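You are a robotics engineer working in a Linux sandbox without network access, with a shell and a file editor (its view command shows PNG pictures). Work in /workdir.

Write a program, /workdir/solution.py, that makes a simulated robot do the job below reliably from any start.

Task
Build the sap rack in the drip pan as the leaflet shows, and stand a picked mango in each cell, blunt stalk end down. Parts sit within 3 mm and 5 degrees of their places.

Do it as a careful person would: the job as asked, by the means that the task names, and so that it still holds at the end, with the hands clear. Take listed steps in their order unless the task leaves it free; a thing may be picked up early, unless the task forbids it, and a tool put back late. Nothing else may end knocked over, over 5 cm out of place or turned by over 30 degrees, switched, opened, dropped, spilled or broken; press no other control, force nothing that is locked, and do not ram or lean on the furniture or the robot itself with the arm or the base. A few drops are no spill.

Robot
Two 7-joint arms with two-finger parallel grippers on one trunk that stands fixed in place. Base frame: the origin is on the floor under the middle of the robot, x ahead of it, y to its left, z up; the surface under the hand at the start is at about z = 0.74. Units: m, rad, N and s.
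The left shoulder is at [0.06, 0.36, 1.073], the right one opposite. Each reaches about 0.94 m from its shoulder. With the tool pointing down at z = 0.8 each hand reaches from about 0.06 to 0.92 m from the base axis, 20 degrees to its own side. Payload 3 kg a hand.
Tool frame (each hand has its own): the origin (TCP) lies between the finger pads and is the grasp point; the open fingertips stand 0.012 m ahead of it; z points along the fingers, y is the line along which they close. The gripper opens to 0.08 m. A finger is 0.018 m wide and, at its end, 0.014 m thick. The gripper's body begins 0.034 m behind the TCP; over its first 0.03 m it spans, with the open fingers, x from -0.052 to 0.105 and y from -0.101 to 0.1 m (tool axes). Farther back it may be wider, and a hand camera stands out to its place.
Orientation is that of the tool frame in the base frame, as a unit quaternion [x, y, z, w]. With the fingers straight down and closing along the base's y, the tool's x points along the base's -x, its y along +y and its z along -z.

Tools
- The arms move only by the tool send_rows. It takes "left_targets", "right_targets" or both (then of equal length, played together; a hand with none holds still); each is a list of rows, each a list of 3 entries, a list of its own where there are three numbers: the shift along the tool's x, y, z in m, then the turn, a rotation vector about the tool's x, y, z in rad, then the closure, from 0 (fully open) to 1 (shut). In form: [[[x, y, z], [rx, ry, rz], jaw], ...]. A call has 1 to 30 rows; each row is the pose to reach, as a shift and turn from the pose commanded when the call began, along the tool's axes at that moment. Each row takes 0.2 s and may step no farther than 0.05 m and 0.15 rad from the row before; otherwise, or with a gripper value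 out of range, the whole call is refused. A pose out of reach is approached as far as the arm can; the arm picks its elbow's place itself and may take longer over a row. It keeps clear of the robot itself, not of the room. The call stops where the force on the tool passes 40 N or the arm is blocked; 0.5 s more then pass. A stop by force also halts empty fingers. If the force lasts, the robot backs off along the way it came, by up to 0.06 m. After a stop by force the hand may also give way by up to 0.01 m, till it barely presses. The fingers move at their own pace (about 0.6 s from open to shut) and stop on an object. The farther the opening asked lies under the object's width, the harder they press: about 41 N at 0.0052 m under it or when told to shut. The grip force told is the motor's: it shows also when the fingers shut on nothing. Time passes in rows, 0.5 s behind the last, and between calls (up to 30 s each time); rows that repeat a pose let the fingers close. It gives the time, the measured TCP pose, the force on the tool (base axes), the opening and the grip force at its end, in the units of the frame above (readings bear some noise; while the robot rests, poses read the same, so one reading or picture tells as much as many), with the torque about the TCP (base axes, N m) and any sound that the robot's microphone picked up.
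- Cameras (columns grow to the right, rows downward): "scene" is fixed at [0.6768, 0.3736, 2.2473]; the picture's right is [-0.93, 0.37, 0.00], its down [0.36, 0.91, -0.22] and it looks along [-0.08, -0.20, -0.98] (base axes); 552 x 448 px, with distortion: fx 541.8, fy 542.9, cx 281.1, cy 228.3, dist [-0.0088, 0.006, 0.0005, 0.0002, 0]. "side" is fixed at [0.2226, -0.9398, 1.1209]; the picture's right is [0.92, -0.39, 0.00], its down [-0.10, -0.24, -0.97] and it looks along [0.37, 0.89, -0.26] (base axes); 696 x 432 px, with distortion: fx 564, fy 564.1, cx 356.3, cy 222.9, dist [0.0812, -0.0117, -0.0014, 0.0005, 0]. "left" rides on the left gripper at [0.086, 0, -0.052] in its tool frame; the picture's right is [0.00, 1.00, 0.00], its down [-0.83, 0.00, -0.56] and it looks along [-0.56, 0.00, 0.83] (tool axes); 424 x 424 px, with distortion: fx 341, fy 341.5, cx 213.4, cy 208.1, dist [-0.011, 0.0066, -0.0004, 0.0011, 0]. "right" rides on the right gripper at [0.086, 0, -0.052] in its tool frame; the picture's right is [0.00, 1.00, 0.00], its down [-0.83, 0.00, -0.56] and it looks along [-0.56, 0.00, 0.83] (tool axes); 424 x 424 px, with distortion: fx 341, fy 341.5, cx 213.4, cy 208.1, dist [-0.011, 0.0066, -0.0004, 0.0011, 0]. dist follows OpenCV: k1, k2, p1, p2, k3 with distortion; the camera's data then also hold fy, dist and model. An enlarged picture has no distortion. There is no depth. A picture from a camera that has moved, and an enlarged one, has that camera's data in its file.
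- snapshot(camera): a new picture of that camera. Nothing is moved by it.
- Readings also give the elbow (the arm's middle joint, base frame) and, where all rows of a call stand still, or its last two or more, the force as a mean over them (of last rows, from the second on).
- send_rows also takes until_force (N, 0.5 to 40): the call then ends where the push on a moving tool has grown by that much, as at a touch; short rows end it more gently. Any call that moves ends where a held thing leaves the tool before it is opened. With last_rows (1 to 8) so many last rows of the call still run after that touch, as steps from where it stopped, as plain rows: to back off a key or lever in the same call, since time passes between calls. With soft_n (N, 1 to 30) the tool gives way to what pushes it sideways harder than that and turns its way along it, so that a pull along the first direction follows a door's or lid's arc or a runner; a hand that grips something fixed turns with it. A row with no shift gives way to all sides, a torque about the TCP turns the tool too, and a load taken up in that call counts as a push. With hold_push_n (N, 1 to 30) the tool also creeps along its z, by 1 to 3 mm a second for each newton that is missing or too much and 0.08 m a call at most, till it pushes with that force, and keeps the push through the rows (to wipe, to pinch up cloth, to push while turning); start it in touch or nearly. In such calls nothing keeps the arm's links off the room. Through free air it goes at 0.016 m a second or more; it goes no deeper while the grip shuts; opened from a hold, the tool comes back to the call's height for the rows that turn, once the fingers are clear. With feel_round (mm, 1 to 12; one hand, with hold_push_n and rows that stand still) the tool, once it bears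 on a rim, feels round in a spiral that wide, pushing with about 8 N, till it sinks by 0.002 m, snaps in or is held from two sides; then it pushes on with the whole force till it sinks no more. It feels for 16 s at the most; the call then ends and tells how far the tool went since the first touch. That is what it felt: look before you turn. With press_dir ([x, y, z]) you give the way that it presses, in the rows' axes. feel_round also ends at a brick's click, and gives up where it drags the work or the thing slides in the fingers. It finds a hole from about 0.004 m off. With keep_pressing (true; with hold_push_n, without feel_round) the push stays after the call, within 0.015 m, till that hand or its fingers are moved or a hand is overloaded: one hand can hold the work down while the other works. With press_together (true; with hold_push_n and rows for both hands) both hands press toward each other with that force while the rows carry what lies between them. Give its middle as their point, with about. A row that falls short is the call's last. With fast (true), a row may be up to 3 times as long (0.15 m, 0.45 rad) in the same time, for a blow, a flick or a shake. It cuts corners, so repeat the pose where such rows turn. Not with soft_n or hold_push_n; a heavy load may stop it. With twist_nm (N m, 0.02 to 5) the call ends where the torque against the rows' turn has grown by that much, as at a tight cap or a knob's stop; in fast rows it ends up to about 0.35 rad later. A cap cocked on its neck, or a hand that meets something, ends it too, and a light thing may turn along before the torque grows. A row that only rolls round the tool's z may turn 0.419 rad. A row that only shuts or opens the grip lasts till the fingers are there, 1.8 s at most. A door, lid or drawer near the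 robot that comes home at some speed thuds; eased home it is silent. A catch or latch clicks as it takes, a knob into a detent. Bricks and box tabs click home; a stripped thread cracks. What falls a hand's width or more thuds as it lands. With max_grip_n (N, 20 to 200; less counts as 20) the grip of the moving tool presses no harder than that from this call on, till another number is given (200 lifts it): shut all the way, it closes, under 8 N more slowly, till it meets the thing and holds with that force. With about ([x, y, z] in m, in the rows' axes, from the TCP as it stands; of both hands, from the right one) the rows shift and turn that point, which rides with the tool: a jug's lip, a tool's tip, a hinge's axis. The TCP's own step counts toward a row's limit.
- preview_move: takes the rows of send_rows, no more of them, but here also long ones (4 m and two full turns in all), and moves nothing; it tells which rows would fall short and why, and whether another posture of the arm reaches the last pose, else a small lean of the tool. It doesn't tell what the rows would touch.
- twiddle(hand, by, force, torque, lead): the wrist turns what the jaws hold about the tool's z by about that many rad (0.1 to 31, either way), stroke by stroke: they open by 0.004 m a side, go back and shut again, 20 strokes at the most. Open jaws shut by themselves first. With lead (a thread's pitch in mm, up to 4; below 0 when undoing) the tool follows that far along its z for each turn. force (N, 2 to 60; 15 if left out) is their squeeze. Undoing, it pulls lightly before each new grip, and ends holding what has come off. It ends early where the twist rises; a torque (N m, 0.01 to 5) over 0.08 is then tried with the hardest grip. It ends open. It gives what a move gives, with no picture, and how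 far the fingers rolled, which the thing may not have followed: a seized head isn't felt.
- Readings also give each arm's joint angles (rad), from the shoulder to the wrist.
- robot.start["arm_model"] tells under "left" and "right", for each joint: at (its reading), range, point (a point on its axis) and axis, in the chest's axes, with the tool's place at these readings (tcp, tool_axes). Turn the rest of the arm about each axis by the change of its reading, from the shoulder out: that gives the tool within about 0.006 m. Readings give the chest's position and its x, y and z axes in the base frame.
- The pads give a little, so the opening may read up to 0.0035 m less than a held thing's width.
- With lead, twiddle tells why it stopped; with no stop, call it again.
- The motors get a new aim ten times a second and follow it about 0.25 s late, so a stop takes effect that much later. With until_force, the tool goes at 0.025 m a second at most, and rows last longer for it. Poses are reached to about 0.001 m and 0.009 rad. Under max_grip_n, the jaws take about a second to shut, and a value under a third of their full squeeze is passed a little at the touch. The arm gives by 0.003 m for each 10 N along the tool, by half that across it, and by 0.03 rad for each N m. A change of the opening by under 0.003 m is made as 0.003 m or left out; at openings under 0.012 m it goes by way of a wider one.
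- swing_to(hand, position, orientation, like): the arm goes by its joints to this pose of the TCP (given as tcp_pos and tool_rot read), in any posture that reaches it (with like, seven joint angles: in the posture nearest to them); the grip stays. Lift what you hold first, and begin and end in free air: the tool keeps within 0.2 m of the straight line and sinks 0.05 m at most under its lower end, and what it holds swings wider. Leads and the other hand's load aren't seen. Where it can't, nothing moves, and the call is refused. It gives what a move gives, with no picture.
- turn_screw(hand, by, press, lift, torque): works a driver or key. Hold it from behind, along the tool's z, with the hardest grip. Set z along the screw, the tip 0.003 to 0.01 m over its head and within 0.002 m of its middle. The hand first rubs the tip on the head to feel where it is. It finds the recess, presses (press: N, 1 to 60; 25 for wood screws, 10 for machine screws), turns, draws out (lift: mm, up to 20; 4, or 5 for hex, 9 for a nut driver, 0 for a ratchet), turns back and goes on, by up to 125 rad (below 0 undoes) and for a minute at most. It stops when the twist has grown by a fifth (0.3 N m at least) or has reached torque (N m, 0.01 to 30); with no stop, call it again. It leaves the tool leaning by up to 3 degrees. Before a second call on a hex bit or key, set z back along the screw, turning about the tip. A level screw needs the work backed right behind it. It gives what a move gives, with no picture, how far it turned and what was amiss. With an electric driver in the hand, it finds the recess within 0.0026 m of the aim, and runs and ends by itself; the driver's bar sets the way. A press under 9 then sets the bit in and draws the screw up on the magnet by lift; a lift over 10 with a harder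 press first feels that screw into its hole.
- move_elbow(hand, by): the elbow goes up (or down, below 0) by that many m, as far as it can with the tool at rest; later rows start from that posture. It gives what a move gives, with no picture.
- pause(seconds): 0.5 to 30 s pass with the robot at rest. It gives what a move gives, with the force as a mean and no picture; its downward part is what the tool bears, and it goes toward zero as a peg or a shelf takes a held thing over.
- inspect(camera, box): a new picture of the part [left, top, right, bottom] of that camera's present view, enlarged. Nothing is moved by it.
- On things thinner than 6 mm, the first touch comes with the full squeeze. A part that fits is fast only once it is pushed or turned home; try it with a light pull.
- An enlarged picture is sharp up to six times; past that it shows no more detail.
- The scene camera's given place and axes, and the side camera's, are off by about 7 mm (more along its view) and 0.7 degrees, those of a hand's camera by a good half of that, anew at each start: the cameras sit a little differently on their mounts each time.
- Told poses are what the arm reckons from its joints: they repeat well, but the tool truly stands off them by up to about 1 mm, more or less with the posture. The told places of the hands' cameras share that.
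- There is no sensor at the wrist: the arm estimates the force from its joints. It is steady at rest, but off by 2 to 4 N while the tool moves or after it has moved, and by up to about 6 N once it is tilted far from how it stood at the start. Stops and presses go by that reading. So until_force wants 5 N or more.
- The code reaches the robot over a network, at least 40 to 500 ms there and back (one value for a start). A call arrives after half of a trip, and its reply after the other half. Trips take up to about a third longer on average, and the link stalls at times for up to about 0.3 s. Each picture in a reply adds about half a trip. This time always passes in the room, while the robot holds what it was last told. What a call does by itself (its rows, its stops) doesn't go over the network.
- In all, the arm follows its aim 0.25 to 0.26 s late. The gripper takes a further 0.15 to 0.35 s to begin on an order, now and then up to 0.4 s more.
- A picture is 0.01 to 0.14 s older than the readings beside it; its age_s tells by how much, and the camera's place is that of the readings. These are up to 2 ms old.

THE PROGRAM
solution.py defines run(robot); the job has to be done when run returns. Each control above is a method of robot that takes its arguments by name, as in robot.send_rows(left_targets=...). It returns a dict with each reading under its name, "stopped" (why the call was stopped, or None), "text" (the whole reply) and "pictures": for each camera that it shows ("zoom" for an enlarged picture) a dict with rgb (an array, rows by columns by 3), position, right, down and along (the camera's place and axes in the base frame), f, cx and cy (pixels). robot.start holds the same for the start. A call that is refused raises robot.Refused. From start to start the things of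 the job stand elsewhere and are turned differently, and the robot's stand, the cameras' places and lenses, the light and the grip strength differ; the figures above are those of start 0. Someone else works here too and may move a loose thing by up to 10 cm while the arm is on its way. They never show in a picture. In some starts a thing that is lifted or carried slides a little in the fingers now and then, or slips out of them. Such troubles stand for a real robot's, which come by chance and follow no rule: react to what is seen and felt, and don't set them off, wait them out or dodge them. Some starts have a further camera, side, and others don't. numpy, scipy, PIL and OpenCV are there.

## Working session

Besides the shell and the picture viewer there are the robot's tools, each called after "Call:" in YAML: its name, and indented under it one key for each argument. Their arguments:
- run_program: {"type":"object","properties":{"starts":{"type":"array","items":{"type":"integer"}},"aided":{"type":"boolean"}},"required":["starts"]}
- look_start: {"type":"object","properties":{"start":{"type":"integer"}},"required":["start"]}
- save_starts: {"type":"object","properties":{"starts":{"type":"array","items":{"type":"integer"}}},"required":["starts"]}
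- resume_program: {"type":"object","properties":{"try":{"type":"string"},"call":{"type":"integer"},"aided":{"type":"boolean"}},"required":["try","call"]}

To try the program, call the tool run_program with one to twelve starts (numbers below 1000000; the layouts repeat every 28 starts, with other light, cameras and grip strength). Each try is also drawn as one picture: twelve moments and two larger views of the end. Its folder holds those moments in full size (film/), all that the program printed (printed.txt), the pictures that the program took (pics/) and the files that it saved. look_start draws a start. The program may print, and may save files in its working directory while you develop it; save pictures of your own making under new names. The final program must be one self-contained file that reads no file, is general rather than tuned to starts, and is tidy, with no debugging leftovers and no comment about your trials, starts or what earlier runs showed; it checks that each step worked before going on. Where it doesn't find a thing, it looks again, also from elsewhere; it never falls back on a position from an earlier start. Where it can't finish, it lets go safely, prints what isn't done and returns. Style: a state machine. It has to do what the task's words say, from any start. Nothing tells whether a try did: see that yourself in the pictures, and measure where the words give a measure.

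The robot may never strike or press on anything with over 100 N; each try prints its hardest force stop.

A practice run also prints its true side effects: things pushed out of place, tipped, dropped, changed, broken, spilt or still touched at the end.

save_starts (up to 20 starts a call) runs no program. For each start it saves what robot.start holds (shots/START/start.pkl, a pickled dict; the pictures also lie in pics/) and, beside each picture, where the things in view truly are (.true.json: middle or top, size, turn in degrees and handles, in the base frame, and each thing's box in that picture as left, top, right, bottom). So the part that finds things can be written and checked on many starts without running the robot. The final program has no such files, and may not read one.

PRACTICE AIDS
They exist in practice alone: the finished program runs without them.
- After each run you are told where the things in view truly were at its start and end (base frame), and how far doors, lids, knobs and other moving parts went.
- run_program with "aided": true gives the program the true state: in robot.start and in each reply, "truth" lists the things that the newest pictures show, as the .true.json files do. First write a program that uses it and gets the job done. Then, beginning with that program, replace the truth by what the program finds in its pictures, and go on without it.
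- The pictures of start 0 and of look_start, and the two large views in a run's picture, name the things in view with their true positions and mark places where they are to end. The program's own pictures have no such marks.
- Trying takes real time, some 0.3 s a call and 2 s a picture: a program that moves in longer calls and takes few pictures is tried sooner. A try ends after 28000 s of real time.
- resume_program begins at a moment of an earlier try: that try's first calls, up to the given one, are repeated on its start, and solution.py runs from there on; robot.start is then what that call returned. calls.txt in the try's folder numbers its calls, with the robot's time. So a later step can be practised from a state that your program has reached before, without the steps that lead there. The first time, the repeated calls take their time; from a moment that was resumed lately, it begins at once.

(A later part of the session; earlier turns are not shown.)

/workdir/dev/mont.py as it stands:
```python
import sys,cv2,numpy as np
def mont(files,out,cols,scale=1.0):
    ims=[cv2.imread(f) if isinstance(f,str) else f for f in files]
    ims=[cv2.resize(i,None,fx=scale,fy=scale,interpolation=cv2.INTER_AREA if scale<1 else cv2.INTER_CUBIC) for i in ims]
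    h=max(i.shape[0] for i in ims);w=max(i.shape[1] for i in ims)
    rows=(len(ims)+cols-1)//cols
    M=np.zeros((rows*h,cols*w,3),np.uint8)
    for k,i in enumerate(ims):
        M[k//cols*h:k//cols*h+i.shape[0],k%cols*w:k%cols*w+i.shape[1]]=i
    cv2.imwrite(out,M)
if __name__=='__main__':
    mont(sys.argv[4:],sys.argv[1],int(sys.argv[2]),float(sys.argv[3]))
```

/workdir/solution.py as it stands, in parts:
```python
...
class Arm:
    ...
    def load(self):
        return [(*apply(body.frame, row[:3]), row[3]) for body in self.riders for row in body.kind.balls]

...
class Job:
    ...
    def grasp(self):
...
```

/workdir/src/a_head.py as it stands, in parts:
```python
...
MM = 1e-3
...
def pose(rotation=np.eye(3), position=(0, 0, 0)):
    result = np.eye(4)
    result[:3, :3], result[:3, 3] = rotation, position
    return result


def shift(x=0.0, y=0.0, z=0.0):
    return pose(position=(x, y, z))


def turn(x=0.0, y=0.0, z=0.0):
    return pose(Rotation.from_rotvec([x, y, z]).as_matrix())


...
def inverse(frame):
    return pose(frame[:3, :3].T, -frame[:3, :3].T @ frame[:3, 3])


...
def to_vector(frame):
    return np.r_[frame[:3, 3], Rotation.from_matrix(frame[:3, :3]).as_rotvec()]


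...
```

```bash
cd /workdir && awk '/plan .* mango/{f=1} f' runs/010_start14/debug.txt | grep -v "== " | cut -c1-220 | head -120; tail -1 runs/010_start14/debug.txt
```

```text
[315] plan right mango seat 3 cost 1.3 lean 20 x -22 camx -0.9 az 0 [0.37 0.6  0.31 1.69 1.14 1.28 0.83]
[316] right at [ 439.7   56.8 1007.3] F [-1.2 -1.   0. ] w 0.0659 g 0.2
[319] fit116 mango share 1.00 moved [-0.7  -0.84  0.26  1.7  -0.84 -0.5 ] at [ 752.35 -211.03  763.61] 4.3
[321] fit117 mango share 0.92 moved [ 1.22 -0.03  0.12 -2.58 -0.6   0.27] at [ 753.55 -210.97  763.85] 4.6
[325] right at [ 731.4 -212.4  761.5] F [ 0.7 -1.7  0.6] w 0.0659 g 0.2
[329] right at [ 732.1 -211.6  761.1] F [ 0.  -1.5 -0.6] w 0.044 g 17.3
[330] right at [ 731.5 -212.8  786.6] F [ 0.7  0.1 -2.8] w 0.0421 g 17.8
[333] fit118 drip pan share 0.81 moved [-0.71  0.43  0.15 -0.    0.01  0.04] at [404.06  96.34 740.14] 40.5
[337] fit119 mango share 0.78 moved [ 6.73 -0.26 -0.76  0.76 -3.3  -1.61] at [482.01 163.55 962.18] -85.5
[339] fit120 mango share 0.78 moved [ 0.64  0.09 -0.34 -0.2  -0.09  0.11] at [482.29 164.84 913.72] 177.0
[343] right at [485.2 161.5 867. ] F [ 1.1 -1.4 -2.4] w 0.0421 g 18.0
[344] right at [485.  161.6 865.3] F [ 0.6 -1.1 -2.4] w 0.0421 g 17.7
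[345] right at [485.  161.6 865.3] F [ 0.4 -1.  -1.1] w 0.0521 g 0.1
[346] right at [484.9 161.4 905. ] F [ 0.9 -0.9 -2. ] w 0.0521 g 0.1
[350] fit121 drip pan share 0.77 moved [ 0.59 -0.49  0.19 -0.   -0.06  0.  ] at [404.83  96.36 740.33] 40.5
[350] fit121 mango share 0.76 moved [ 1.49  0.51  2.63 -5.19 -5.03 -2.45] at [486.06 159.96 833.87] 165.1
[350] mango in pan [102.68  -4.37  93.97] axis [-0.05  0.08 -1.  ] lean 5
[350] plan right mango seat 2 cost 2.2 lean 26 x -22 camx 0.9 az -30 [ 0.51  0.19  0.26  2.24  1.69  0.79 -2.44]
[351] right at [ 413.8   45.2 1007.8] F [-1.2 -0.1 -0.2] w 0.0662 g 0.0
[355] fit122 mango share 0.98 moved [-0.49 -1.58 -0.22 -1.28 -2.06  1.09] at [ 783.36 -299.8   763.42] -2.6
[357] fit123 mango share 1.00 moved [-0.1   0.59 -0.03 -6.49 -1.67 -0.19] at [ 783.29 -299.21  763.37] -2.7
[361] right at [ 761.3 -298.6  762.2] F [-1.4 -3.3  4.9] w 0.0659 g 0.1
[365] right at [ 762.8 -294.4  761. ] F [-1.2  1.5 10.1] w 0.0432 g 16.8
[366] right at [ 761.1 -300.2  778.8] F [-0.3 -1.6 -1.8] w 0.0397 g 18.7
[367] right at [ 761.2 -297.8  785.9] F [-0.6 -1.2 -1.4] w 0.0397 g 18.2
[370] fit124 drip pan share 0.66 moved [-0.21  0.16 -0.23  0.01  0.05 -0.12] at [404.57  96.35 740.1 ] 40.4
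[374] fit125 mango share 0.19 moved [-0.11 -1.25 -2.24 -0.12  0.41  0.99] at [430.06 120.23 968.21] 24.3
[376] fit126 mango share 0.19 moved [ 1.46 -1.14 -1.77  0.33  1.41  0.29] at [429.37 120.71 913.89] 104.4
[380] stopped: stopped in row 30 (right hand): the force on the tool changed by as much as was asked; the commanded pose now 
[380] right at [436.1 116.  866.4] F [ 2.5 -1.7 -1.2] w 0.0359 g 20.4
[381] right at [434.9 116.6 866.3] F [ 2.3 -0.4 -1.2] w 0.0459 g 0.1
[382] right at [435.2 116.6 906.3] F [ 1.9 -0.3 -2.5] w 0.0459 g 0.0
[386] fit127 drip pan share 0.77 moved [ 0.69 -1.06  0.16  0.12 -0.06  0.17] at [405.78  95.99 740.26] 40.6
[386] fit127 mango share 0.32 moved [ 0.48 -0.33 -0.42 -1.77 -2.63 -3.94] at [433.28 110.   840.3 ] 120.7
[386] mango in pan [ 29.61  -6.94 100.18] axis [ 0.06  0.34 -0.94] lean 20
[386] plan left mango seat 1 cost 2.5 lean 20 x -22 camx -0.9 az -90 [ 0.93  0.02  0.22  2.48 -1.16  1.44 -0.52]
[388] left at [ 300.   549.7 1139.8] F [0.8 0.3 1. ] w 0.0662 g 0.1
[392] fit128 mango share 1.00 moved [-1.37  4.2  -0.17  3.65  2.4   0.81] at [734.57 139.07 761.99] -120.6
[394] fit129 mango share 0.94 moved [ 0.55  0.36  1.61 -6.12  2.44 -0.05] at [734.66 138.68 763.67] -120.7
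[398] left at [746.  157.8 761. ] F [ 0.3 -1.2 -0.6] w 0.0662 g 0.0
[402] left at [746.1 157.1 760.4] F [ 0.7 -1.  -1.3] w 0.0456 g 19.8
[403] left at [746.5 157.7 786.3] F [ 1.  -0.6 -2.6] w 0.0454 g 18.7
[406] fit130 drip pan share 0.66 moved [-0.14  0.83 -0.67 -0.15 -0.05 -0.55] at [405.13  96.53 739.59] 40.0
[409] fit131 mango share 0.68 moved [ 2.55  0.94  0.54  0.54 -1.04 -0.74] at [378.93  73.76 965.85] -178.1
[411] fit132 mango share 0.84 moved [ 0.83  0.42 -0.28  0.17 -0.11  0.64] at [379.33  74.02 913.83] -73.0
[415] left at [378.3  74.5 861.5] F [0.1 0.6 0.9] w 0.0451 g 18.6
[416] left at [378.3  75.4 861.3] F [0.2 0.5 1.7] w 0.0551 g 0.1
[417] left at [378.   75.3 900.9] F [-1.   1.5  1.5] w 0.0551 g 0.1
[420] fit133 drip pan share 0.63 moved [-0.05 -0.08  0.01 -0.1   0.04 -0.03] at [405.14  96.43 739.6 ] 40.0
[420] fit133 mango share 0.63 moved [0.24 0.18 0.8  3.94 1.88 2.33] at [380.59  71.16 835.92] -20.8
[420] mango in pan [-35.4   -3.7   96.19] axis [ 0.03 -0.05 -1.  ] lean 3
[420] plan left mango seat 0 cost 1.9 lean 26 x -22 camx 0.9 az -30 [ 0.87  0.4   0.23  1.86 -0.4   1.98 -3.28]
[421] left at [ 393.1  152.1 1009.9] F [0.5 0.  0.7] w 0.0662 g 0.0
[425] fit134 mango share 1.00 moved [-0.81 -2.11 -0.54  0.64 -2.1   0.51] at [ 766.89 -120.03  762.86] 4.7
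[427] fit135 mango share 0.99 moved [ 0.38  0.1   0.8  -0.63 -0.11 -0.05] at [ 767.17 -119.92  763.7 ] 4.6
[431] left at [ 745.5 -120.9  760.5] F [ 0.6 -0.1  3. ] w 0.0662 g 0.0
[435] left at [ 745.5 -121.8  760.7] F [1.8 1.6 1.6] w 0.0459 g 18.6
[436] left at [ 745.1 -120.7  785.7] F [-0.5  0.2 -0.4] w 0.0459 g 18.9
[440] fit136 drip pan share 0.63 moved [ 0.23  0.19 -0.07 -0.04 -0.08 -0.02] at [405.2   96.73 739.53] 40.0
[446] fit137 mango share 0.77 moved [ 1.9   0.6  -4.94 -0.89  5.86  0.83] at [325.97  35.21 965.99] 94.2
[448] fit138 mango share 0.59 moved [ 0.47  0.06  0.02 -1.6   1.59 -0.23] at [325.86  30.76 914.35] 108.4
[451] left at [325.8  29.4 862. ] F [-1.3  1.6  3.6] w 0.044 g 19.4
[452] left at [325.7  29.4 862. ] F [-0.9  0.8 -0.1] w 0.054 g 0.0
[453] left at [325.9  28.9 900.4] F [-1.7  0.9  0.3] w 0.054 g 0.0
[456] fit139 drip pan share 0.55 moved [-0.39 -0.33 -0.04  0.13  0.03  0.21] at [405.12  96.22 739.49] 40.2
[456] fit139 mango share 0.76 moved [-1.1  -0.01 -0.34  3.18 -1.06 -1.09] at [327.8   28.42 838.29] -131.5
[456] mango in pan [-103.08   -1.87   98.53] axis [-0.03 -0.01 -1.  ] lean 2
[458] TRUTH plate [-138    0   52] y-90 t0 h95; plate [137   0  52] y-90 t0 h95; divider [-1  0 82] y-90 t0 h37; divider [67  0 82] y-90 t0 h37; divider [-70   0  82] y-90 t0 h37; rod [ 1 17 44] y0 t11 h16; rail [-1 35 8
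[458] TRUTH plate [-138    0   52] y-90 t0 h95; plate [137   0  52] y-90 t0 h95; divider [-1  0 82] y-90 t0 h37; divider [67  0 82] y-90 t0 h37; divider [-70   0  82] y-90 t0 h37; rod [ 1 17 44] y0 t11 h16; rail [-1 35 82] y0 t1 h37; rod [  1 -18  44] y0 t12 h16; rail [ -1 -35  81] y0 t0 h36; mango [102   2  99] y-8 t89 h121; mango [-105    6   98] y-110 t97 h126; mango [-36   8  98] y-115 t103 h129; mango [ 31   1 100] y92 t90 h121
```

```bash
cd /workdir && ls runs; sed -n '38,50p' runs/007_start0/calls.txt | cut -c1-250; ls dev; grep -n "mango" runs/010_start0/debug.txt | tail -12 | cut -c1-200; tail -22 runs/010_start0/debug.txt | cut -c1-220
```

```text
002_start0
003_start0
004_start0
005_start0
005_start1
005_start2
005_start3
005_start4
006_start0
007_start0
008_start0
009_start0
010_start0
010_start14
010_start4
38 79.1 s inspect
39 80.9 s send_rows
40 81.1 s inspect
41 82.4 s send_rows
42 83.4 s send_rows
43 84.5 s send_rows
44 86.9 s send_rows
45 89.3 s send_rows
46 91.2 s send_rows
47 92.9 s send_rows
48 95.7 s swing_to
49 96.6 s send_rows
50 96.8 s inspect
b1.py
b2.py
b3.py
b4.py
b5.py
bundle_cam.pkl
bundle_tcp.pkl
core0.py
data.py
debug.py
feas.py
fing0.pkl
fing1.pkl
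geo0.py
kin0.py
lay.py
lib.py
libd.py
m.png
m2.png
m_cam.png
m_tcp.png
mango.pkl
mg.py
mont.py
mounts.pkl
o1.txt
o2.txt
rep.py
t1.py
t2.py
t3.py
t4.py
t5.py
t6.py
vis0.py
28:[31]    mango [ 735.51 -423.59  763.55] 14.5 up 1.0
29:[31]    mango [687.6   49.06 763.24] -90.5 up 1.0
30:[31]    mango [ 696.5  -234.38  763.57] 1.1 up 1.0
32:[31] plan left mango seat None cost 3.0 lean 38 x -22 camx 0.8 az 149 [ 0.59 -0.13  0.18  2.8  -0.89  0.98 -0.53]
35:[35] fit35 mango share 1.00 moved [-1.82 -0.88 -0.18  3.57  0.28 -1.01] at [686.74  50.85 762.82] -91.5
36:[37] fit36 mango share 1.00 moved [ 0.69  0.43  0.65 -0.15  0.94 -0.1 ] at [687.11  50.24 763.58] -91.5
42:[50] fit37 mango share 0.95 moved [ 1.93  0.67 -1.93 -0.9   4.37 -0.04] at [360.47 242.09 891.4 ] 58.8
44:[52] fit38 mango share 0.95 moved [ 0.75  0.01  0.09 -1.81  2.   -0.1 ] at [361.21 240.2  839.84] 58.6
283:[346] plan left mango seat 3 cost 1.7 lean 48 x -22 camx 0.7 az 45 [ 0.17  0.42  0.16  1.73  0.44  1.56 -2.33]
286:[351] fit120 mango share 1.00 moved [ -1.11  -0.23  -3.74 -20.38   0.23  -0.67] at [359.54 238.58 760.  ] 58.3
287:[353] fit121 mango share 0.95 moved [ -0.65   0.05   0.01 -17.29  -1.63   0.35] at [359.16 238.05 759.92] 59.4
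296:[361] TRUTH plate [-138    1   52] y-90 t0 h95; plate [138   0  52] y90 t0 h95; divider [ 0  0 81] y90 t0 h36; divider [68  0 81] y90 t0 h36; divider [-69   1  81] y90 t0 h36; rod [  1 -17  44] y-
[340] right at [512.6 -64.7 832.4] F [-0.2 -0.8 -0.1] w 0.0045 g 40.6
[340] == release cpu 36s real 226s
[341] right at [512.6 -64.7 832.5] F [-0.5 -0.7 -0.3] w 0.0145 g 0.1
[342] right at [511.7 -65.5 871.9] F [ 0.6 -0.3 -2.4] w 0.0145 g 0.0
[343] == check cpu 36s real 227s
[346] fit119 drip pan share 0.74 moved [-0.76  0.35 -0.1   0.09  0.05 -0.11] at [526.03   2.   740.13] 77.7
[346] fit119 cell divider share 0.69 moved [ 0.18 -0.04 -0.28 -0.17  0.14  0.09] at [511.9  -65.17 804.77] 167.7
[346] == choose cpu 36s real 229s
[346] plan left mango seat 3 cost 1.7 lean 48 x -22 camx 0.7 az 45 [ 0.17  0.42  0.16  1.73  0.44  1.56 -2.33]
[346] == approach cpu 43s real 236s
[348] left at [ 299.9  549.9 1139.8] F [-0.4 -0.8  0.1] w 0.0655 g 0.1
[351] fit120 mango share 1.00 moved [ -1.11  -0.23  -3.74 -20.38   0.23  -0.67] at [359.54 238.58 760.  ] 58.3
[353] fit121 mango share 0.95 moved [ -0.65   0.05   0.01 -17.29  -1.63   0.35] at [359.16 238.05 759.92] 59.4
[353] == grasp cpu 43s real 240s
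[357] stopped: stopped in row 3 (left hand): the force on the tool changed by as much as was asked; the commanded pose now li
[357] left at [348.3 218.4 789.5] F [0.3 2.1 1.8] w 0.0655 g 0.1
[358] stopped: stopped in row 2 (left hand): the force on the tool changed by as much as was asked; the commanded pose now li
[358] left at [348.1 218.5 789.6] F [-0.3  2.   1. ] w 0.0655 g 0.2
[358] SETBACK the left hand did not get to its goal: stopped in row 2 (left hand): the force on the tool changed by as much as was asked; the commanded pose now lies on the row's line, as far along as the tool got
[358] == recover cpu 43s real 242s
[358] == finish cpu 43s real 242s
[361] TRUTH plate [-138    1   52] y-90 t0 h95; plate [138   0  52] y90 t0 h95; divider [ 0  0 81] y90 t0 h36; divider [68  0 81] y90 t0 h36; divider [-69   1  81] y90 t0 h36; rod [  1 -17  44] y-180 t11 h16; rail [  0 -
```

```bash
cd /workdir && python3 dev/mont.py dev/m.png 4 1 runs/010_start0/dbg/036.png runs/010_start0/dbg/038.png runs/010_start0/dbg/120.png runs/010_start0/dbg/121.png runs/010_start14/dbg/125.png runs/010_start14/dbg/126.png runs/010_start14/dbg/127.png runs/010_start14/dbg/139.png; sed -n 32,50p runs/010_start0/debug.txt | cut -c1-200
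```

```text
[31] plan left mango seat None cost 3.0 lean 38 x -22 camx 0.8 az 149 [ 0.59 -0.13  0.18  2.8  -0.89  0.98 -0.53]
[31] == approach cpu 20s real 52s
[32] left at [627.5 356.9 992. ] F [ 0.8 -0.2  0.2] w 0.066 g 0.0
[35] fit35 mango share 1.00 moved [-1.82 -0.88 -0.18  3.57  0.28 -1.01] at [686.74  50.85 762.82] -91.5
[37] fit36 mango share 1.00 moved [ 0.69  0.43  0.65 -0.15  0.94 -0.1 ] at [687.11  50.24 763.58] -91.5
[37] == grasp cpu 21s real 55s
[40] left at [688.7  72.1 761. ] F [-1.   1.5  1.5] w 0.066 g 0.0
[44] left at [687.6  72.4 761.5] F [-0.3  1.4  1.4] w 0.0484 g 17.2
[45] left at [688.6  72.  786.6] F [-0.7  1.4  0. ] w 0.0476 g 17.2
[46] == carry cpu 21s real 59s
[50] fit37 mango share 0.95 moved [ 1.93  0.67 -1.93 -0.9   4.37 -0.04] at [360.47 242.09 891.4 ] 58.8
[50] == insert cpu 21s real 62s
[52] fit38 mango share 0.95 moved [ 0.75  0.01  0.09 -1.81  2.   -0.1 ] at [361.21 240.2  839.84] 58.6
[56] left at [347.4 218.3 760.3] F [-0.2  0.9  2. ] w 0.0468 g 17.5
[57] stopped: stopped in row 2 (left hand): the force on the tool changed by as much as was asked; the commanded pose now li
[57] left at [347.4 218.1 760.3] F [-0.2 -0.1  1.4] w 0.0468 g 17.1
[57] == release cpu 21s real 67s
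[58] left at [347.4 218.1 760.3] F [-0.3  0.6  1.1] w 0.0568 g 0.0
[59] left at [347.6 218.4 800.1] F [ 0.5 -0.3 -0.4] w 0.0568 g 0.0
```

View /workdir/dev/m.png

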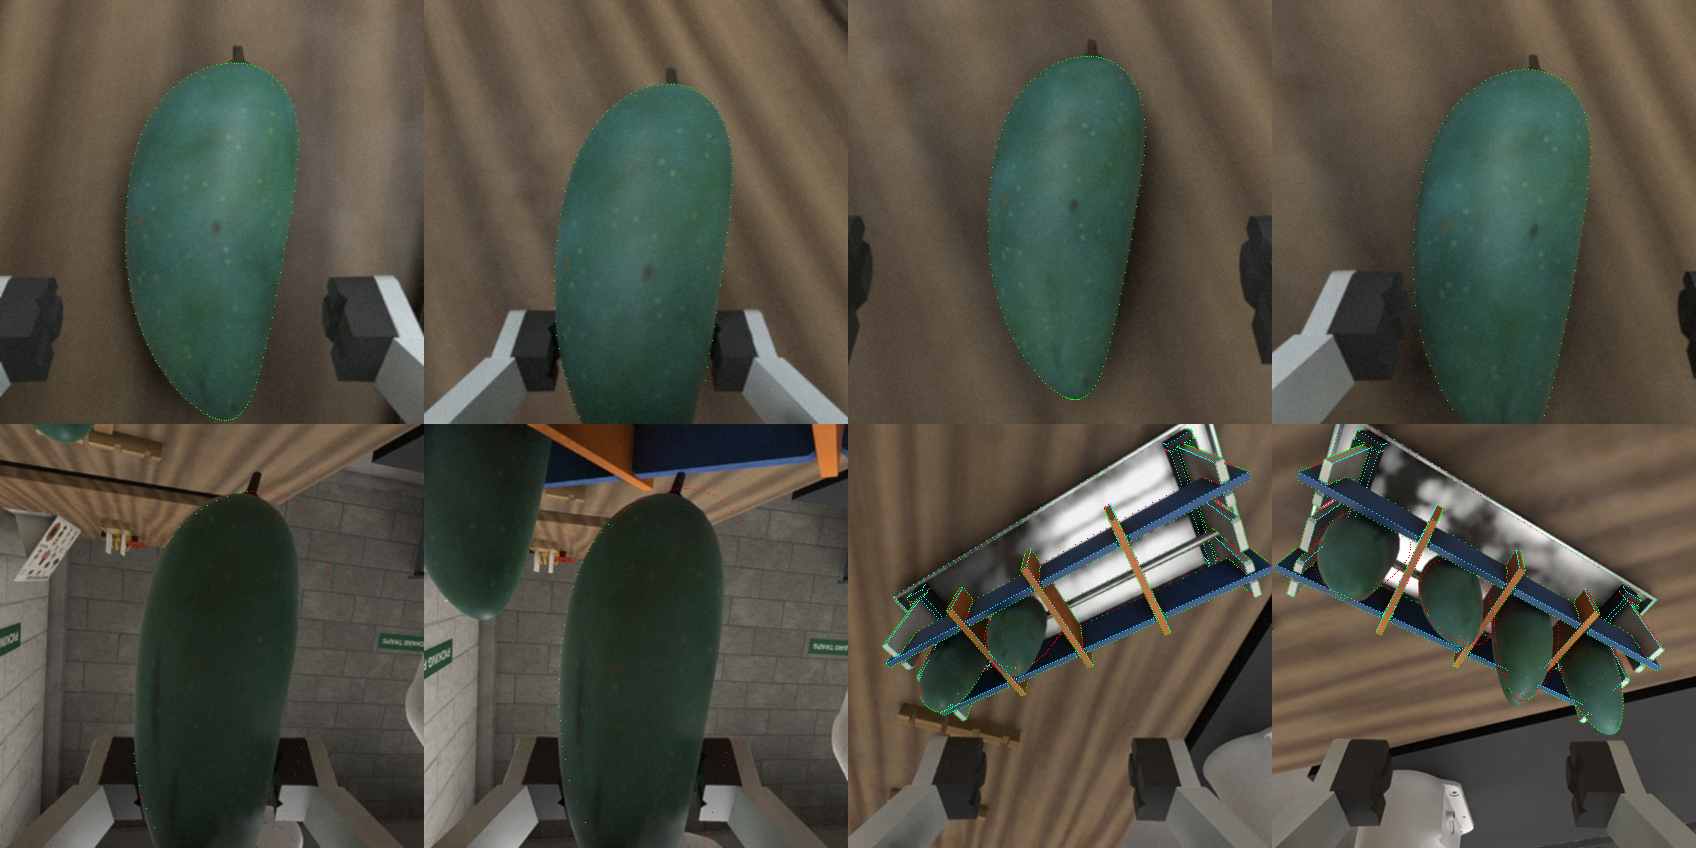

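```bash
cd /workdir
python3 - <<'E'
import pickle
s,log=pickle.load(open('runs/007_start0/log.pkl','rb'))
for i in (42,43,44):
    c,k,r=log[i]; print(i+1,c,[a for a in k], {a:r[a] for a in r if a.endswith(('tcp_pos','tool_rot','gripper_width'))})
E
cat > dev/x1.py <<'E'

def run(robot):
    R=robot.start
    h='left' if R['left_tcp_pos'][2]<0.8 else 'right'
    def rd(r,tag): print(tag, 't%.1f'%r['time'], 'w%.1f'%(r[h+'_gripper_width']*1e3), 'g%.1f'%r[h+'_grip_force'], 'z%.1f'%(r[h+'_tcp_pos'][2]*1e3), 'Fz%.1f'%r[h+'_force'][2], r['stopped'] or '')
    def P(r): return pose(Rotation.from_quat(r[h+'_tool_rot']).as_matrix(), r[h+'_tcp_pos'])
    st=dict(r=R,c=0)
    def rows(steps,**k):
        st['r']=robot.send_rows(**{h+'_targets':[[list(map(float,s[:3])),list(map(float,s[3:])),st['c']] for s in steps]},**k); return st['r']
    def op(w):
        st['c']=1-w/80; return rows(np.zeros((2,6)))
    def line(T,n):
        v=to_vector(inverse(P(st['r']))@T); return rows([v*i/n for i in range(1,n+1)])
    w=60
    while True:
        r=op(w); rd(r,'ask %.1f'%w)
        if r[h+'_grip_force']>3.5: break
        w-=3.1
    T0=P(r)
    rd(robot.pause(seconds=3),'pause')
    rd(line(shift(z=0.02)@T0,5),'lift'); robot.inspect(camera=h,box=[0,0,424,424])
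    rd(robot.pause(seconds=10),'pause'); robot.inspect(camera=h,box=[0,0,424,424])
    rd(line(shift(z=0.12)@T0,5),'lift')
    rd(line(shift(z=0.12)@T0@turn(y=-0.0),2),'turn');  robot.inspect(camera=h,box=[0,0,424,424])
    rd(line(shift(z=0.02)@T0,5),'down')
    rd(line(T0,8),'down'); robot.inspect(camera=h,box=[0,0,424,424])
    rd(op(64),'open'); robot.inspect(camera=h,box=[0,0,424,424])
    rd(line(shift(z=0.1)@T0,8),'up')
E
cat src/a_head.py dev/x1.py > solution.py
```

```text
43 send_rows ['right_targets'] {'left_tcp_pos': [0.3006, 0.5497, 1.1398], 'left_tool_rot': [0.001, 1.0, -0.002, -0.001], 'left_gripper_width': 0.08, 'right_tcp_pos': [0.688, 0.0727, 0.8015], 'right_tool_rot': [0.73, -0.667, 0.106, 0.107], 'right_gripper_width': 0.066}
44 send_rows ['right_targets', 'until_force'] {'left_tcp_pos': [0.3006, 0.5497, 1.1398], 'left_tool_rot': [0.001, 1.0, -0.002, -0.001], 'left_gripper_width': 0.08, 'right_tcp_pos': [0.688, 0.0719, 0.7617], 'right_tool_rot': [0.727, -0.67, 0.107, 0.105], 'right_gripper_width': 0.066}
45 send_rows ['right_targets'] {'left_tcp_pos': [0.3006, 0.5497, 1.1397], 'left_tool_rot': [0.001, 1.0, -0.002, -0.001], 'left_gripper_width': 0.08, 'right_tcp_pos': [0.6885, 0.0726, 0.7616], 'right_tool_rot': [0.727, -0.67, 0.107, 0.105], 'right_gripper_width': 0.0351}
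```

Call:
resume_program:
  try: "007_start0"
  call: 44

```text
start 0: the program ran to its end; ended at 121 s after 18 calls; force stops 0; side effects: none; picture: runs/011_start0/film.png
truly, at the start (base frame, m): drip pan middle [0.527, 0.002, 0.753], turned 78.0 degrees; end plate middle [0.5, -0.352, 0.795], turned 35.0 degrees; end plate middle [0.524, -0.387, 0.795], turned 35.0 degrees; cell divider middle [0.428, -0.249, 0.766], turned 35.0 degrees; cell divider middle [0.452, -0.283, 0.766], turned 35.0 degrees; cell divider middle [0.476, -0.318, 0.766], turned 35.0 degrees; bearer rod middle [0.566, 0.362, 0.761], turned -88.0 degrees; side rail middle [0.65, 0.365, 0.766], turned -88.0 degrees; bearer rod middle [0.608, 0.363, 0.761], turned -88.0 degrees; side rail middle [0.692, 0.367, 0.766], turned -88.0 degrees; picked mango middle [0.695, -0.232, 0.763], turned 1.0 degrees; picked mango middle [0.677, -0.324, 0.763], turned -5.0 degrees; picked mango middle [0.732, -0.422, 0.763], turned 17.0 degrees; picked mango middle [0.688, 0.05, 0.763], turned -91.0 degrees; rail rest middle [0.629, 0.364, 0.751], turned -88.0 degrees; plate stand middle [0.476, -0.318, 0.75], turned -55.0 degrees
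truly, at the end (base frame, m): drip pan middle [0.527, 0.002, 0.753], turned 78.0 degrees; end plate middle [0.5, -0.352, 0.795], turned 35.0 degrees; end plate middle [0.524, -0.387, 0.795], turned 35.0 degrees; cell divider middle [0.428, -0.249, 0.766], turned 35.0 degrees; cell divider middle [0.452, -0.283, 0.766], turned 35.0 degrees; cell divider middle [0.476, -0.318, 0.766], turned 35.0 degrees; bearer rod middle [0.566, 0.362, 0.761], turned -88.0 degrees; side rail middle [0.65, 0.365, 0.766], turned -88.0 degrees; bearer rod middle [0.608, 0.363, 0.761], turned -88.0 degrees; side rail middle [0.692, 0.367, 0.766], turned -88.0 degrees; picked mango middle [0.695, -0.232, 0.763], turned 1.0 degrees; picked mango middle [0.677, -0.324, 0.763], turned -5.0 degrees; picked mango middle [0.732, -0.422, 0.763], turned 17.0 degrees; picked mango middle [0.689, 0.047, 0.763], turned -91.0 degrees; leaflet middle [0.928, -0.02, 0.873], turned -96.0 degrees; rail rest middle [0.629, 0.364, 0.751], turned -88.0 degrees
ask 60.0 t88.5 w60.0 g0.0 z761.9 Fz0.3 
ask 56.9 t90.1 w57.0 g0.0 z761.9 Fz0.3 
ask 53.8 t91.2 w54.0 g0.1 z761.8 Fz0.4 
ask 50.7 t92.3 w49.7 g3.6 z761.8 Fz0.4 
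pause t96.0 w49.7 g4.5 z761.8 Fz0.4 
lift t97.7 w49.6 g3.4 z781.8 Fz-3.3 
pause t108.8 w49.6 g3.6 z781.4 Fz-3.4 
lift t110.8 w49.5 g3.1 z880.9 Fz-3.1 
turn t111.9 w49.5 g3.0 z881.9 Fz-2.9 
down t113.9 w49.4 g3.2 z782.3 Fz-1.1 
down t116.2 w49.3 g2.2 z761.9 Fz-0.6 
open t117.9 w64.4 g0.0 z761.9 Fz-0.2 
up t120.5 w64.4 g0.1 z861.6 Fz-2.2
```

```bash
cd /workdir && ls runs/011_start0/pics; python3 dev/mont.py dev/m.png 5 0.8 $(ls runs/011_start0/pics/*.png | tail -5)
```

```text
066_zoom.json
066_zoom.png
069_zoom.json
069_zoom.png
072_zoom.json
072_zoom.png
076_zoom.json
076_zoom.png
078_zoom.json
078_zoom.png
```

View /workdir/dev/m.png

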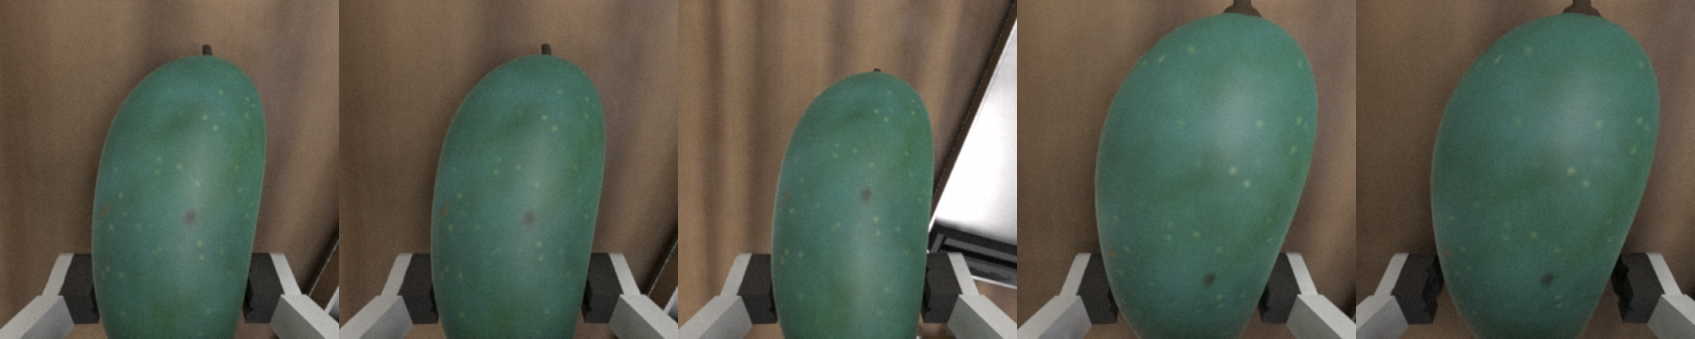

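```bash
cd /workdir && cat > dev/xh.py <<'E'

class X:
    def __init__(s,robot,h): s.robot=robot; s.r=robot.start; s.h=h; s.c=0
    def rd(s,tag):
        r,h=s.r,s.h
        print(tag, 'w%.1f'%(r[h+'_gripper_width']*1e3), 'g%.1f'%r[h+'_grip_force'], (r['stopped'] or '')[:30], end=' | ')
    def P(s): return pose(Rotation.from_quat(s.r[s.h+'_tool_rot']).as_matrix(), s.r[s.h+'_tcp_pos'])
    def rows(s,steps,**k):
        s.r=s.robot.send_rows(**{s.h+'_targets':[[list(map(float,a[:3])),list(map(float,a[3:])),s.c] for a in steps]},**k)
    def op(s,w,**k):
        s.c=1-w/80; s.rows(np.zeros((2,6)),**k); s.rd('ask%.1f'%w)
    def line(s,T,n,**k):
        v=to_vector(inverse(s.P())@T); s.rows([v*i/n for i in range(1,n+1)],**k)
    def pause(s,t): s.r=s.robot.pause(seconds=t); s.rd('pause')
    def pic(s): s.robot.inspect(camera=s.h,box=[0,0,424,424])
E
cat > dev/x1.py <<'E'

def run(robot):
    x=X(robot,'right')
    for w in (51.5,51,50.5,50,49.5,49,48.5,48):
        x.op(57); x.op(w); x.pause(3); x.op(57); x.op(50.7); print()
    x.op(64); x.pic()
    x.line(shift(z=0.1)@x.P(),8)
E
cat src/a_head.py dev/xh.py dev/x1.py > solution.py
```

```text
(no output)
```

Call:
resume_program:
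  try: "007_start0"
  call: 44

```text
start 0: the program ran to its end; ended at 168 s after 43 calls; force stops 0; side effects: none; picture: runs/012_start0/film.png
truly, at the start (base frame, m): drip pan middle [0.527, 0.002, 0.753], turned 78.0 degrees; end plate middle [0.5, -0.352, 0.795], turned 35.0 degrees; end plate middle [0.524, -0.387, 0.795], turned 35.0 degrees; cell divider middle [0.428, -0.249, 0.766], turned 35.0 degrees; cell divider middle [0.452, -0.283, 0.766], turned 35.0 degrees; cell divider middle [0.476, -0.318, 0.766], turned 35.0 degrees; bearer rod middle [0.566, 0.362, 0.761], turned -88.0 degrees; side rail middle [0.65, 0.365, 0.766], turned -88.0 degrees; bearer rod middle [0.608, 0.363, 0.761], turned -88.0 degrees; side rail middle [0.692, 0.367, 0.766], turned -88.0 degrees; picked mango middle [0.695, -0.232, 0.763], turned 1.0 degrees; picked mango middle [0.677, -0.324, 0.763], turned -5.0 degrees; picked mango middle [0.732, -0.422, 0.763], turned 17.0 degrees; picked mango middle [0.688, 0.05, 0.763], turned -91.0 degrees; rail rest middle [0.629, 0.364, 0.751], turned -88.0 degrees; plate stand middle [0.476, -0.318, 0.75], turned -55.0 degrees
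truly, at the end (base frame, m): drip pan middle [0.527, 0.002, 0.753], turned 78.0 degrees; end plate middle [0.5, -0.352, 0.795], turned 35.0 degrees; end plate middle [0.524, -0.387, 0.795], turned 35.0 degrees; cell divider middle [0.428, -0.249, 0.766], turned 35.0 degrees; cell divider middle [0.452, -0.283, 0.766], turned 35.0 degrees; cell divider middle [0.476, -0.318, 0.766], turned 35.0 degrees; bearer rod middle [0.566, 0.362, 0.761], turned -88.0 degrees; side rail middle [0.65, 0.365, 0.766], turned -88.0 degrees; bearer rod middle [0.608, 0.363, 0.761], turned -88.0 degrees; side rail middle [0.692, 0.367, 0.766], turned -88.0 degrees; picked mango middle [0.695, -0.232, 0.763], turned 1.0 degrees; picked mango middle [0.677, -0.324, 0.763], turned -5.0 degrees; picked mango middle [0.732, -0.422, 0.763], turned 17.0 degrees; picked mango middle [0.688, 0.048, 0.763], turned -92.0 degrees; leaflet middle [0.928, -0.02, 0.873], turned -96.0 degrees; rail rest middle [0.629, 0.364, 0.751], turned -88.0 degrees
ask57.0 w57.0 g0.0  | ask51.5 w52.0 g0.0  | pause w52.0 g0.0  | ask57.0 w57.0 g0.2  | ask50.7 w49.8 g4.5  | 
ask57.0 w56.8 g0.1  | ask51.0 w51.1 g1.7  | pause w51.1 g0.9  | ask57.0 w57.1 g0.1  | ask50.7 w49.8 g3.8  | 
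ask57.0 w56.8 g0.1  | ask50.5 w49.6 g4.1  | pause w49.7 g4.3  | ask57.0 w56.7 g0.0  | ask50.7 w49.7 g4.1 stopped in row 2 (right hand): | 
ask57.0 w56.7 g0.2  | ask50.0 w50.3 g2.0  | pause w50.3 g3.3  | ask57.0 w57.3 g0.1  | ask50.7 w50.7 g2.2  | 
ask57.0 w56.7 g0.0  | ask49.5 w49.3 g5.2 stopped in row 2 (right hand): | pause w49.3 g4.7  | ask57.0 w57.3 g0.0  | ask50.7 w50.7 g2.0  | 
ask57.0 w56.7 g0.1  | ask49.0 w49.6 g4.2  | pause w49.6 g4.2  | ask57.0 w56.6 g0.2  | ask50.7 w50.9 g1.2  | 
ask57.0 w56.9 g0.1  | ask48.5 w43.8 g21.2 stopped in row 2 (right hand): | pause w48.5 g0.1  | ask57.0 w57.5 g0.0  | ask50.7 w50.5 g0.0  | 
ask57.0 w57.5 g0.1  | ask48.0 w47.8 g1.1  | pause w47.8 g1.0  | ask57.0 w56.8 g0.0  | ask50.7 w50.8 g0.0  | 
ask64.0 w63.8 g0.0  |
```

```bash
cd /workdir && cat > dev/x1.py <<'E'

def run(robot):
    x=X(robot,'right')
    import pickle
    L=[]
    for w in (50.7,50.5,50.7,49.5,49,48.5):
        x.op(57); x.op(w); L.append(x.r['text']); 
        if x.r['stopped']: print(x.r['stopped'])
        x.pause(1); print()
    x.op(64)
    x.line(shift(z=0.1)@x.P(),8)
    open('t.txt','w').write('\n\n'.join(L))
E
cat src/a_head.py dev/xh.py dev/x1.py > solution.py
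```

```text
(no output)
```

Call:
resume_program:
  try: "007_start0"
  call: 44

```text
start 0: the program ran to its end; ended at 118 s after 20 calls; force stops 0; side effects: none; picture: runs/013_start0/film.png
truly, at the start (base frame, m): drip pan middle [0.527, 0.002, 0.753], turned 78.0 degrees; end plate middle [0.5, -0.352, 0.795], turned 35.0 degrees; end plate middle [0.524, -0.387, 0.795], turned 35.0 degrees; cell divider middle [0.428, -0.249, 0.766], turned 35.0 degrees; cell divider middle [0.452, -0.283, 0.766], turned 35.0 degrees; cell divider middle [0.476, -0.318, 0.766], turned 35.0 degrees; bearer rod middle [0.566, 0.362, 0.761], turned -88.0 degrees; side rail middle [0.65, 0.365, 0.766], turned -88.0 degrees; bearer rod middle [0.608, 0.363, 0.761], turned -88.0 degrees; side rail middle [0.692, 0.367, 0.766], turned -88.0 degrees; picked mango middle [0.695, -0.232, 0.763], turned 1.0 degrees; picked mango middle [0.677, -0.324, 0.763], turned -5.0 degrees; picked mango middle [0.732, -0.422, 0.763], turned 17.0 degrees; picked mango middle [0.688, 0.05, 0.763], turned -91.0 degrees; rail rest middle [0.629, 0.364, 0.751], turned -88.0 degrees; plate stand middle [0.476, -0.318, 0.75], turned -55.0 degrees
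truly, at the end (base frame, m): drip pan middle [0.527, 0.002, 0.753], turned 78.0 degrees; end plate middle [0.5, -0.352, 0.795], turned 35.0 degrees; end plate middle [0.524, -0.387, 0.795], turned 35.0 degrees; cell divider middle [0.428, -0.249, 0.766], turned 35.0 degrees; cell divider middle [0.452, -0.283, 0.766], turned 35.0 degrees; cell divider middle [0.476, -0.318, 0.766], turned 35.0 degrees; bearer rod middle [0.566, 0.362, 0.761], turned -88.0 degrees; side rail middle [0.65, 0.365, 0.766], turned -88.0 degrees; bearer rod middle [0.608, 0.363, 0.761], turned -88.0 degrees; side rail middle [0.692, 0.367, 0.766], turned -88.0 degrees; picked mango middle [0.695, -0.232, 0.763], turned 1.0 degrees; picked mango middle [0.677, -0.324, 0.763], turned -5.0 degrees; picked mango middle [0.732, -0.422, 0.763], turned 17.0 degrees; picked mango middle [0.688, 0.049, 0.763], turned -91.0 degrees; leaflet middle [0.928, -0.02, 0.873], turned -96.0 degrees; rail rest middle [0.629, 0.364, 0.751], turned -88.0 degrees
ask57.0 w57.0 g0.0  | ask50.7 w49.6 g4.1  | pause w49.6 g4.2  | 
ask57.0 w56.6 g0.2  | ask50.5 w49.7 g4.6 stopped in row 1 (right hand): | stopped in row 1 (right hand): the held thing left the tool; the commanded pose is now the measured one
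pause w49.7 g3.9  | 
ask57.0 w56.7 g0.1  | ask50.7 w49.6 g3.8  | pause w49.6 g3.9  | 
ask57.0 w56.6 g0.1  | ask49.5 w44.8 g21.0 stopped in row 2 (right hand): | stopped in row 2 (right hand): the held thing left the tool; the commanded pose is now the measured one
pause w49.7 g0.0  | 
ask57.0 w56.7 g0.0  | ask49.0 w48.9 g0.1  | pause w48.9 g0.3  | 
ask57.0 w56.9 g0.0  | ask48.5 w47.1 g4.2  | pause w47.1 g4.0  | 
ask64.0 w64.1 g0.1  |
```

```bash
cd /workdir
python3 - <<'E'
import pickle,re,collections
for run in ('010_start4','010_start14'):
    s,log=pickle.load(open(f'runs/{run}/log.pkl','rb'))
    print(run)
    for t in s['truth']:
        if 'mango' in t['name']: print({k:v for k,v in t.items() if k not in('box','boxes')})
    for t in log[-1][2].get('truth',[]):
        if 'mango' in t['name']: print('END',{k:v for k,v in t.items() if k not in('box','boxes')})
    keys=collections.Counter()
    for c,k,r in log:
        for line in r['text'].split('\n'):
            keys[re.sub(r'[-\d.\[\], ]+',' ',line)[:110]]+=1
    for k,v in keys.items(): print(v,k)
    del log
E
```

```text
010_start4
{'name': 'picked mango', 'centre': [0.712, -0.219, 0.763], 'size': [0.118, 0.056, 0.05], 'yaw': -8.0, 'tilt': 6, 'foot_top_z': [0.732, 0.794]}
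{'name': 'picked mango', 'centre': [0.683, -0.317, 0.763], 'size': [0.118, 0.056, 0.05], 'yaw': -15.0, 'tilt': 6, 'foot_top_z': [0.732, 0.794]}
{'name': 'picked mango', 'centre': [0.667, -0.435, 0.763], 'size': [0.118, 0.056, 0.05], 'yaw': 11.0, 'tilt': 6, 'foot_top_z': [0.732, 0.794]}
{'name': 'picked mango', 'centre': [0.7, -0.098, 0.763], 'size': [0.118, 0.056, 0.05], 'yaw': -81.0, 'tilt': 6, 'foot_top_z': [0.732, 0.794]}
END {'name': 'picked mango', 'centre': [0.327, -0.551, 1.136], 'size': [0.118, 0.056, 0.05], 'yaw': -10.0, 'tilt': 7, 'foot_top_z': [1.103, 1.169]}
END {'name': 'picked mango', 'centre': [0.503, -0.065, 0.836], 'size': [0.118, 0.056, 0.05], 'yaw': -39.0, 'tilt': 71, 'foot_top_z': [0.772, 0.901]}
END {'name': 'picked mango', 'centre': [0.392, 0.004, 0.838], 'size': [0.118, 0.056, 0.05], 'yaw': -18.0, 'tilt': 90, 'foot_top_z': [0.778, 0.898]}
END {'name': 'picked mango', 'centre': [0.449, -0.044, 0.839], 'size': [0.118, 0.056, 0.05], 'yaw': 99.0, 'tilt': 72, 'foot_top_z': [0.774, 0.904]}
348 time: 
348 left_tcp_pos: 
348 left_tool_rot: 
348 left_force: 
348 left_wrist_torque: 
348 left_gripper_width: 
348 left_grip_force: 
348 left_joint angles: 
348 left_elbow: 
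348 right_tcp_pos: 
348 right_tool_rot: 
348 right_force: 
348 right_wrist_torque: 
348 right_gripper_width: 
348 right_grip_force: 
348 right_joint angles: 
348 right_elbow: 
348 chest position: 
348 chest axes: 
89  times; it has an f cx and cy of its own
38 left_mean force: 
38 right_mean force: 
189 right joints allow a turn about the tool's z of: 
86 left joints allow a turn about the tool's z of: 
1 stopped in row (left hand): the force on the tool changed by as much as was asked; the commanded pose now lies
010_start14
{'name': 'picked mango', 'centre': [0.767, -0.119, 0.763], 'size': [0.118, 0.056, 0.05], 'yaw': 5.0, 'tilt': 6, 'foot_top_z': [0.732, 0.794]}
{'name': 'picked mango', 'centre': [0.753, -0.211, 0.763], 'size': [0.118, 0.056, 0.05], 'yaw': 5.0, 'tilt': 6, 'foot_top_z': [0.732, 0.794]}
{'name': 'picked mango', 'centre': [0.784, -0.3, 0.763], 'size': [0.118, 0.056, 0.05], 'yaw': -2.0, 'tilt': 6, 'foot_top_z': [0.732, 0.794]}
{'name': 'picked mango', 'centre': [0.735, 0.138, 0.763], 'size': [0.118, 0.056, 0.05], 'yaw': -120.0, 'tilt': 6, 'foot_top_z': [0.732, 0.794]}
END {'name': 'picked mango', 'centre': [0.328, 0.029, 0.839], 'size': [0.118, 0.056, 0.05], 'yaw': -148.0, 'tilt': 89, 'foot_top_z': [0.778, 0.899]}
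END {'name': 'picked mango', 'centre': [0.489, 0.159, 0.838], 'size': [0.118, 0.056, 0.05], 'yaw': 110.0, 'tilt': 97, 'foot_top_z': [0.775, 0.901]}
END {'name': 'picked mango', 'centre': [0.438, 0.113, 0.838], 'size': [0.118, 0.056, 0.05], 'yaw': 105.0, 'tilt': 103, 'foot_top_z': [0.773, 0.902]}
END {'name': 'picked mango', 'centre': [0.382, 0.075, 0.84], 'size': [0.118, 0.056, 0.05], 'yaw': -48.0, 'tilt': 90, 'foot_top_z': [0.779, 0.9]}
366 time: 
366 left_tcp_pos: 
366 left_tool_rot: 
366 left_force: 
366 left_wrist_torque: 
366 left_gripper_width: 
366 left_grip_force: 
366 left_joint angles: 
366 left_elbow: 
366 right_tcp_pos: 
366 right_tool_rot: 
366 right_force: 
366 right_wrist_torque: 
366 right_gripper_width: 
366 right_grip_force: 
366 right_joint angles: 
366 right_elbow: 
366 chest position: 
366 chest axes: 
92  times; it has an f cx and cy of its own
39 left_mean force: 
39 right_mean force: 
152 right joints allow a turn about the tool's z of: 
130 left joints allow a turn about the tool's z of: 
1 stopped in row (right hand): the force on the tool changed by as much as was asked; the commanded pose now lie
```

```bash
cd /workdir && cat > dev/x1.py <<'E'

def run(robot):
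    x=X(robot,'right'); T0=x.P()
    for k in range(3):
        x.op(0,max_grip_n=20); x.pause(1); x.pause(20); x.pic()
        for z in (2,5,10,25):
            x.line(shift(z=z*MM)@T0,2); x.rd('z%d'%z)
        x.line(shift(z=0.15)@T0,5); x.rd('up')
        x.line(shift(z=0.15)@T0@turn(z=0.9),6); x.rd('roll')
        x.line(shift(z=0.15)@T0@turn(y=-0.4),8); x.rd('pitch')
        x.line(shift(z=0.15)@T0,4); x.rd('back'); x.pause(20); x.pic()
        x.line(shift(z=0.02)@T0,5); x.line(T0,8); x.rd('down')
        x.op(64); x.pic(); print()
    x.line(shift(z=0.1)@x.P(),8)
E
cat src/a_head.py dev/xh.py dev/x1.py > solution.py
```

```text
(no output)
```

Call:
resume_program:
  try: "007_start0"
  call: 44

```text
start 0: the program ran to its end; ended at 281 s after 55 calls; force stops 0; side effects: none; picture: runs/014_start0/film.png
truly, at the start (base frame, m): drip pan middle [0.527, 0.002, 0.753], turned 78.0 degrees; end plate middle [0.5, -0.352, 0.795], turned 35.0 degrees; end plate middle [0.524, -0.387, 0.795], turned 35.0 degrees; cell divider middle [0.428, -0.249, 0.766], turned 35.0 degrees; cell divider middle [0.452, -0.283, 0.766], turned 35.0 degrees; cell divider middle [0.476, -0.318, 0.766], turned 35.0 degrees; bearer rod middle [0.566, 0.362, 0.761], turned -88.0 degrees; side rail middle [0.65, 0.365, 0.766], turned -88.0 degrees; bearer rod middle [0.608, 0.363, 0.761], turned -88.0 degrees; side rail middle [0.692, 0.367, 0.766], turned -88.0 degrees; picked mango middle [0.695, -0.232, 0.763], turned 1.0 degrees; picked mango middle [0.677, -0.324, 0.763], turned -5.0 degrees; picked mango middle [0.732, -0.422, 0.763], turned 17.0 degrees; picked mango middle [0.688, 0.05, 0.763], turned -91.0 degrees; rail rest middle [0.629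, 0.364, 0.751], turned -88.0 degrees; plate stand middle [0.476, -0.318, 0.75], turned -55.0 degrees
truly, at the end (base frame, m): drip pan middle [0.527, 0.002, 0.753], turned 78.0 degrees; end plate middle [0.5, -0.352, 0.795], turned 35.0 degrees; end plate middle [0.524, -0.387, 0.795], turned 35.0 degrees; cell divider middle [0.428, -0.249, 0.766], turned 35.0 degrees; cell divider middle [0.452, -0.283, 0.766], turned 35.0 degrees; cell divider middle [0.476, -0.318, 0.766], turned 35.0 degrees; bearer rod middle [0.566, 0.362, 0.761], turned -88.0 degrees; side rail middle [0.65, 0.365, 0.766], turned -88.0 degrees; bearer rod middle [0.608, 0.363, 0.761], turned -88.0 degrees; side rail middle [0.692, 0.367, 0.766], turned -88.0 degrees; picked mango middle [0.695, -0.232, 0.763], turned 1.0 degrees; picked mango middle [0.677, -0.324, 0.763], turned -5.0 degrees; picked mango middle [0.732, -0.422, 0.763], turned 17.0 degrees; picked mango middle [0.689, 0.051, 0.763], turned -91.0 degrees; leaflet middle [0.928, -0.02, 0.873], turned -96.0 degrees; rail rest middle [0.629, 0.364, 0.751], turned -88.0 degrees
ask0.0 w46.6 g19.0  | pause w46.2 g16.9  | pause w46.2 g17.3  | z2 w46.2 g16.7  | z5 w46.2 g17.3  | z10 w46.2 g17.6  | z25 w46.2 g17.2  | up w46.2 g17.1  | roll w46.2 g16.7  | pitch w46.2 g17.0  | back w46.2 g17.2  | pause w46.2 g17.3  | down w46.2 g17.1  | ask64.0 w64.2 g0.0  | 
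ask0.0 w46.0 g17.3  | pause w46.0 g17.4  | pause w45.9 g17.3  | z2 w45.9 g17.6  | z5 w45.9 g17.4  | z10 w45.9 g17.4  | z25 w45.9 g18.3  | up w45.9 g17.1  | roll w45.9 g17.0  | pitch w45.9 g17.4  | back w45.9 g17.6  | pause w45.9 g17.3  | down w45.9 g17.4  | ask64.0 w63.9 g0.0  | 
ask0.0 w46.2 g18.0  | pause w46.1 g17.6  | pause w46.1 g17.3  | z2 w46.1 g17.7  | z5 w46.1 g17.3  | z10 w46.1 g17.3  | z25 w46.1 g18.0  | up w46.1 g18.2  | roll w46.1 g17.5  | pitch w46.1 g17.7  | back w46.1 g17.6  | pause w46.1 g17.6  | down w46.1 g17.4  | ask64.0 w64.1 g0.1  |
```

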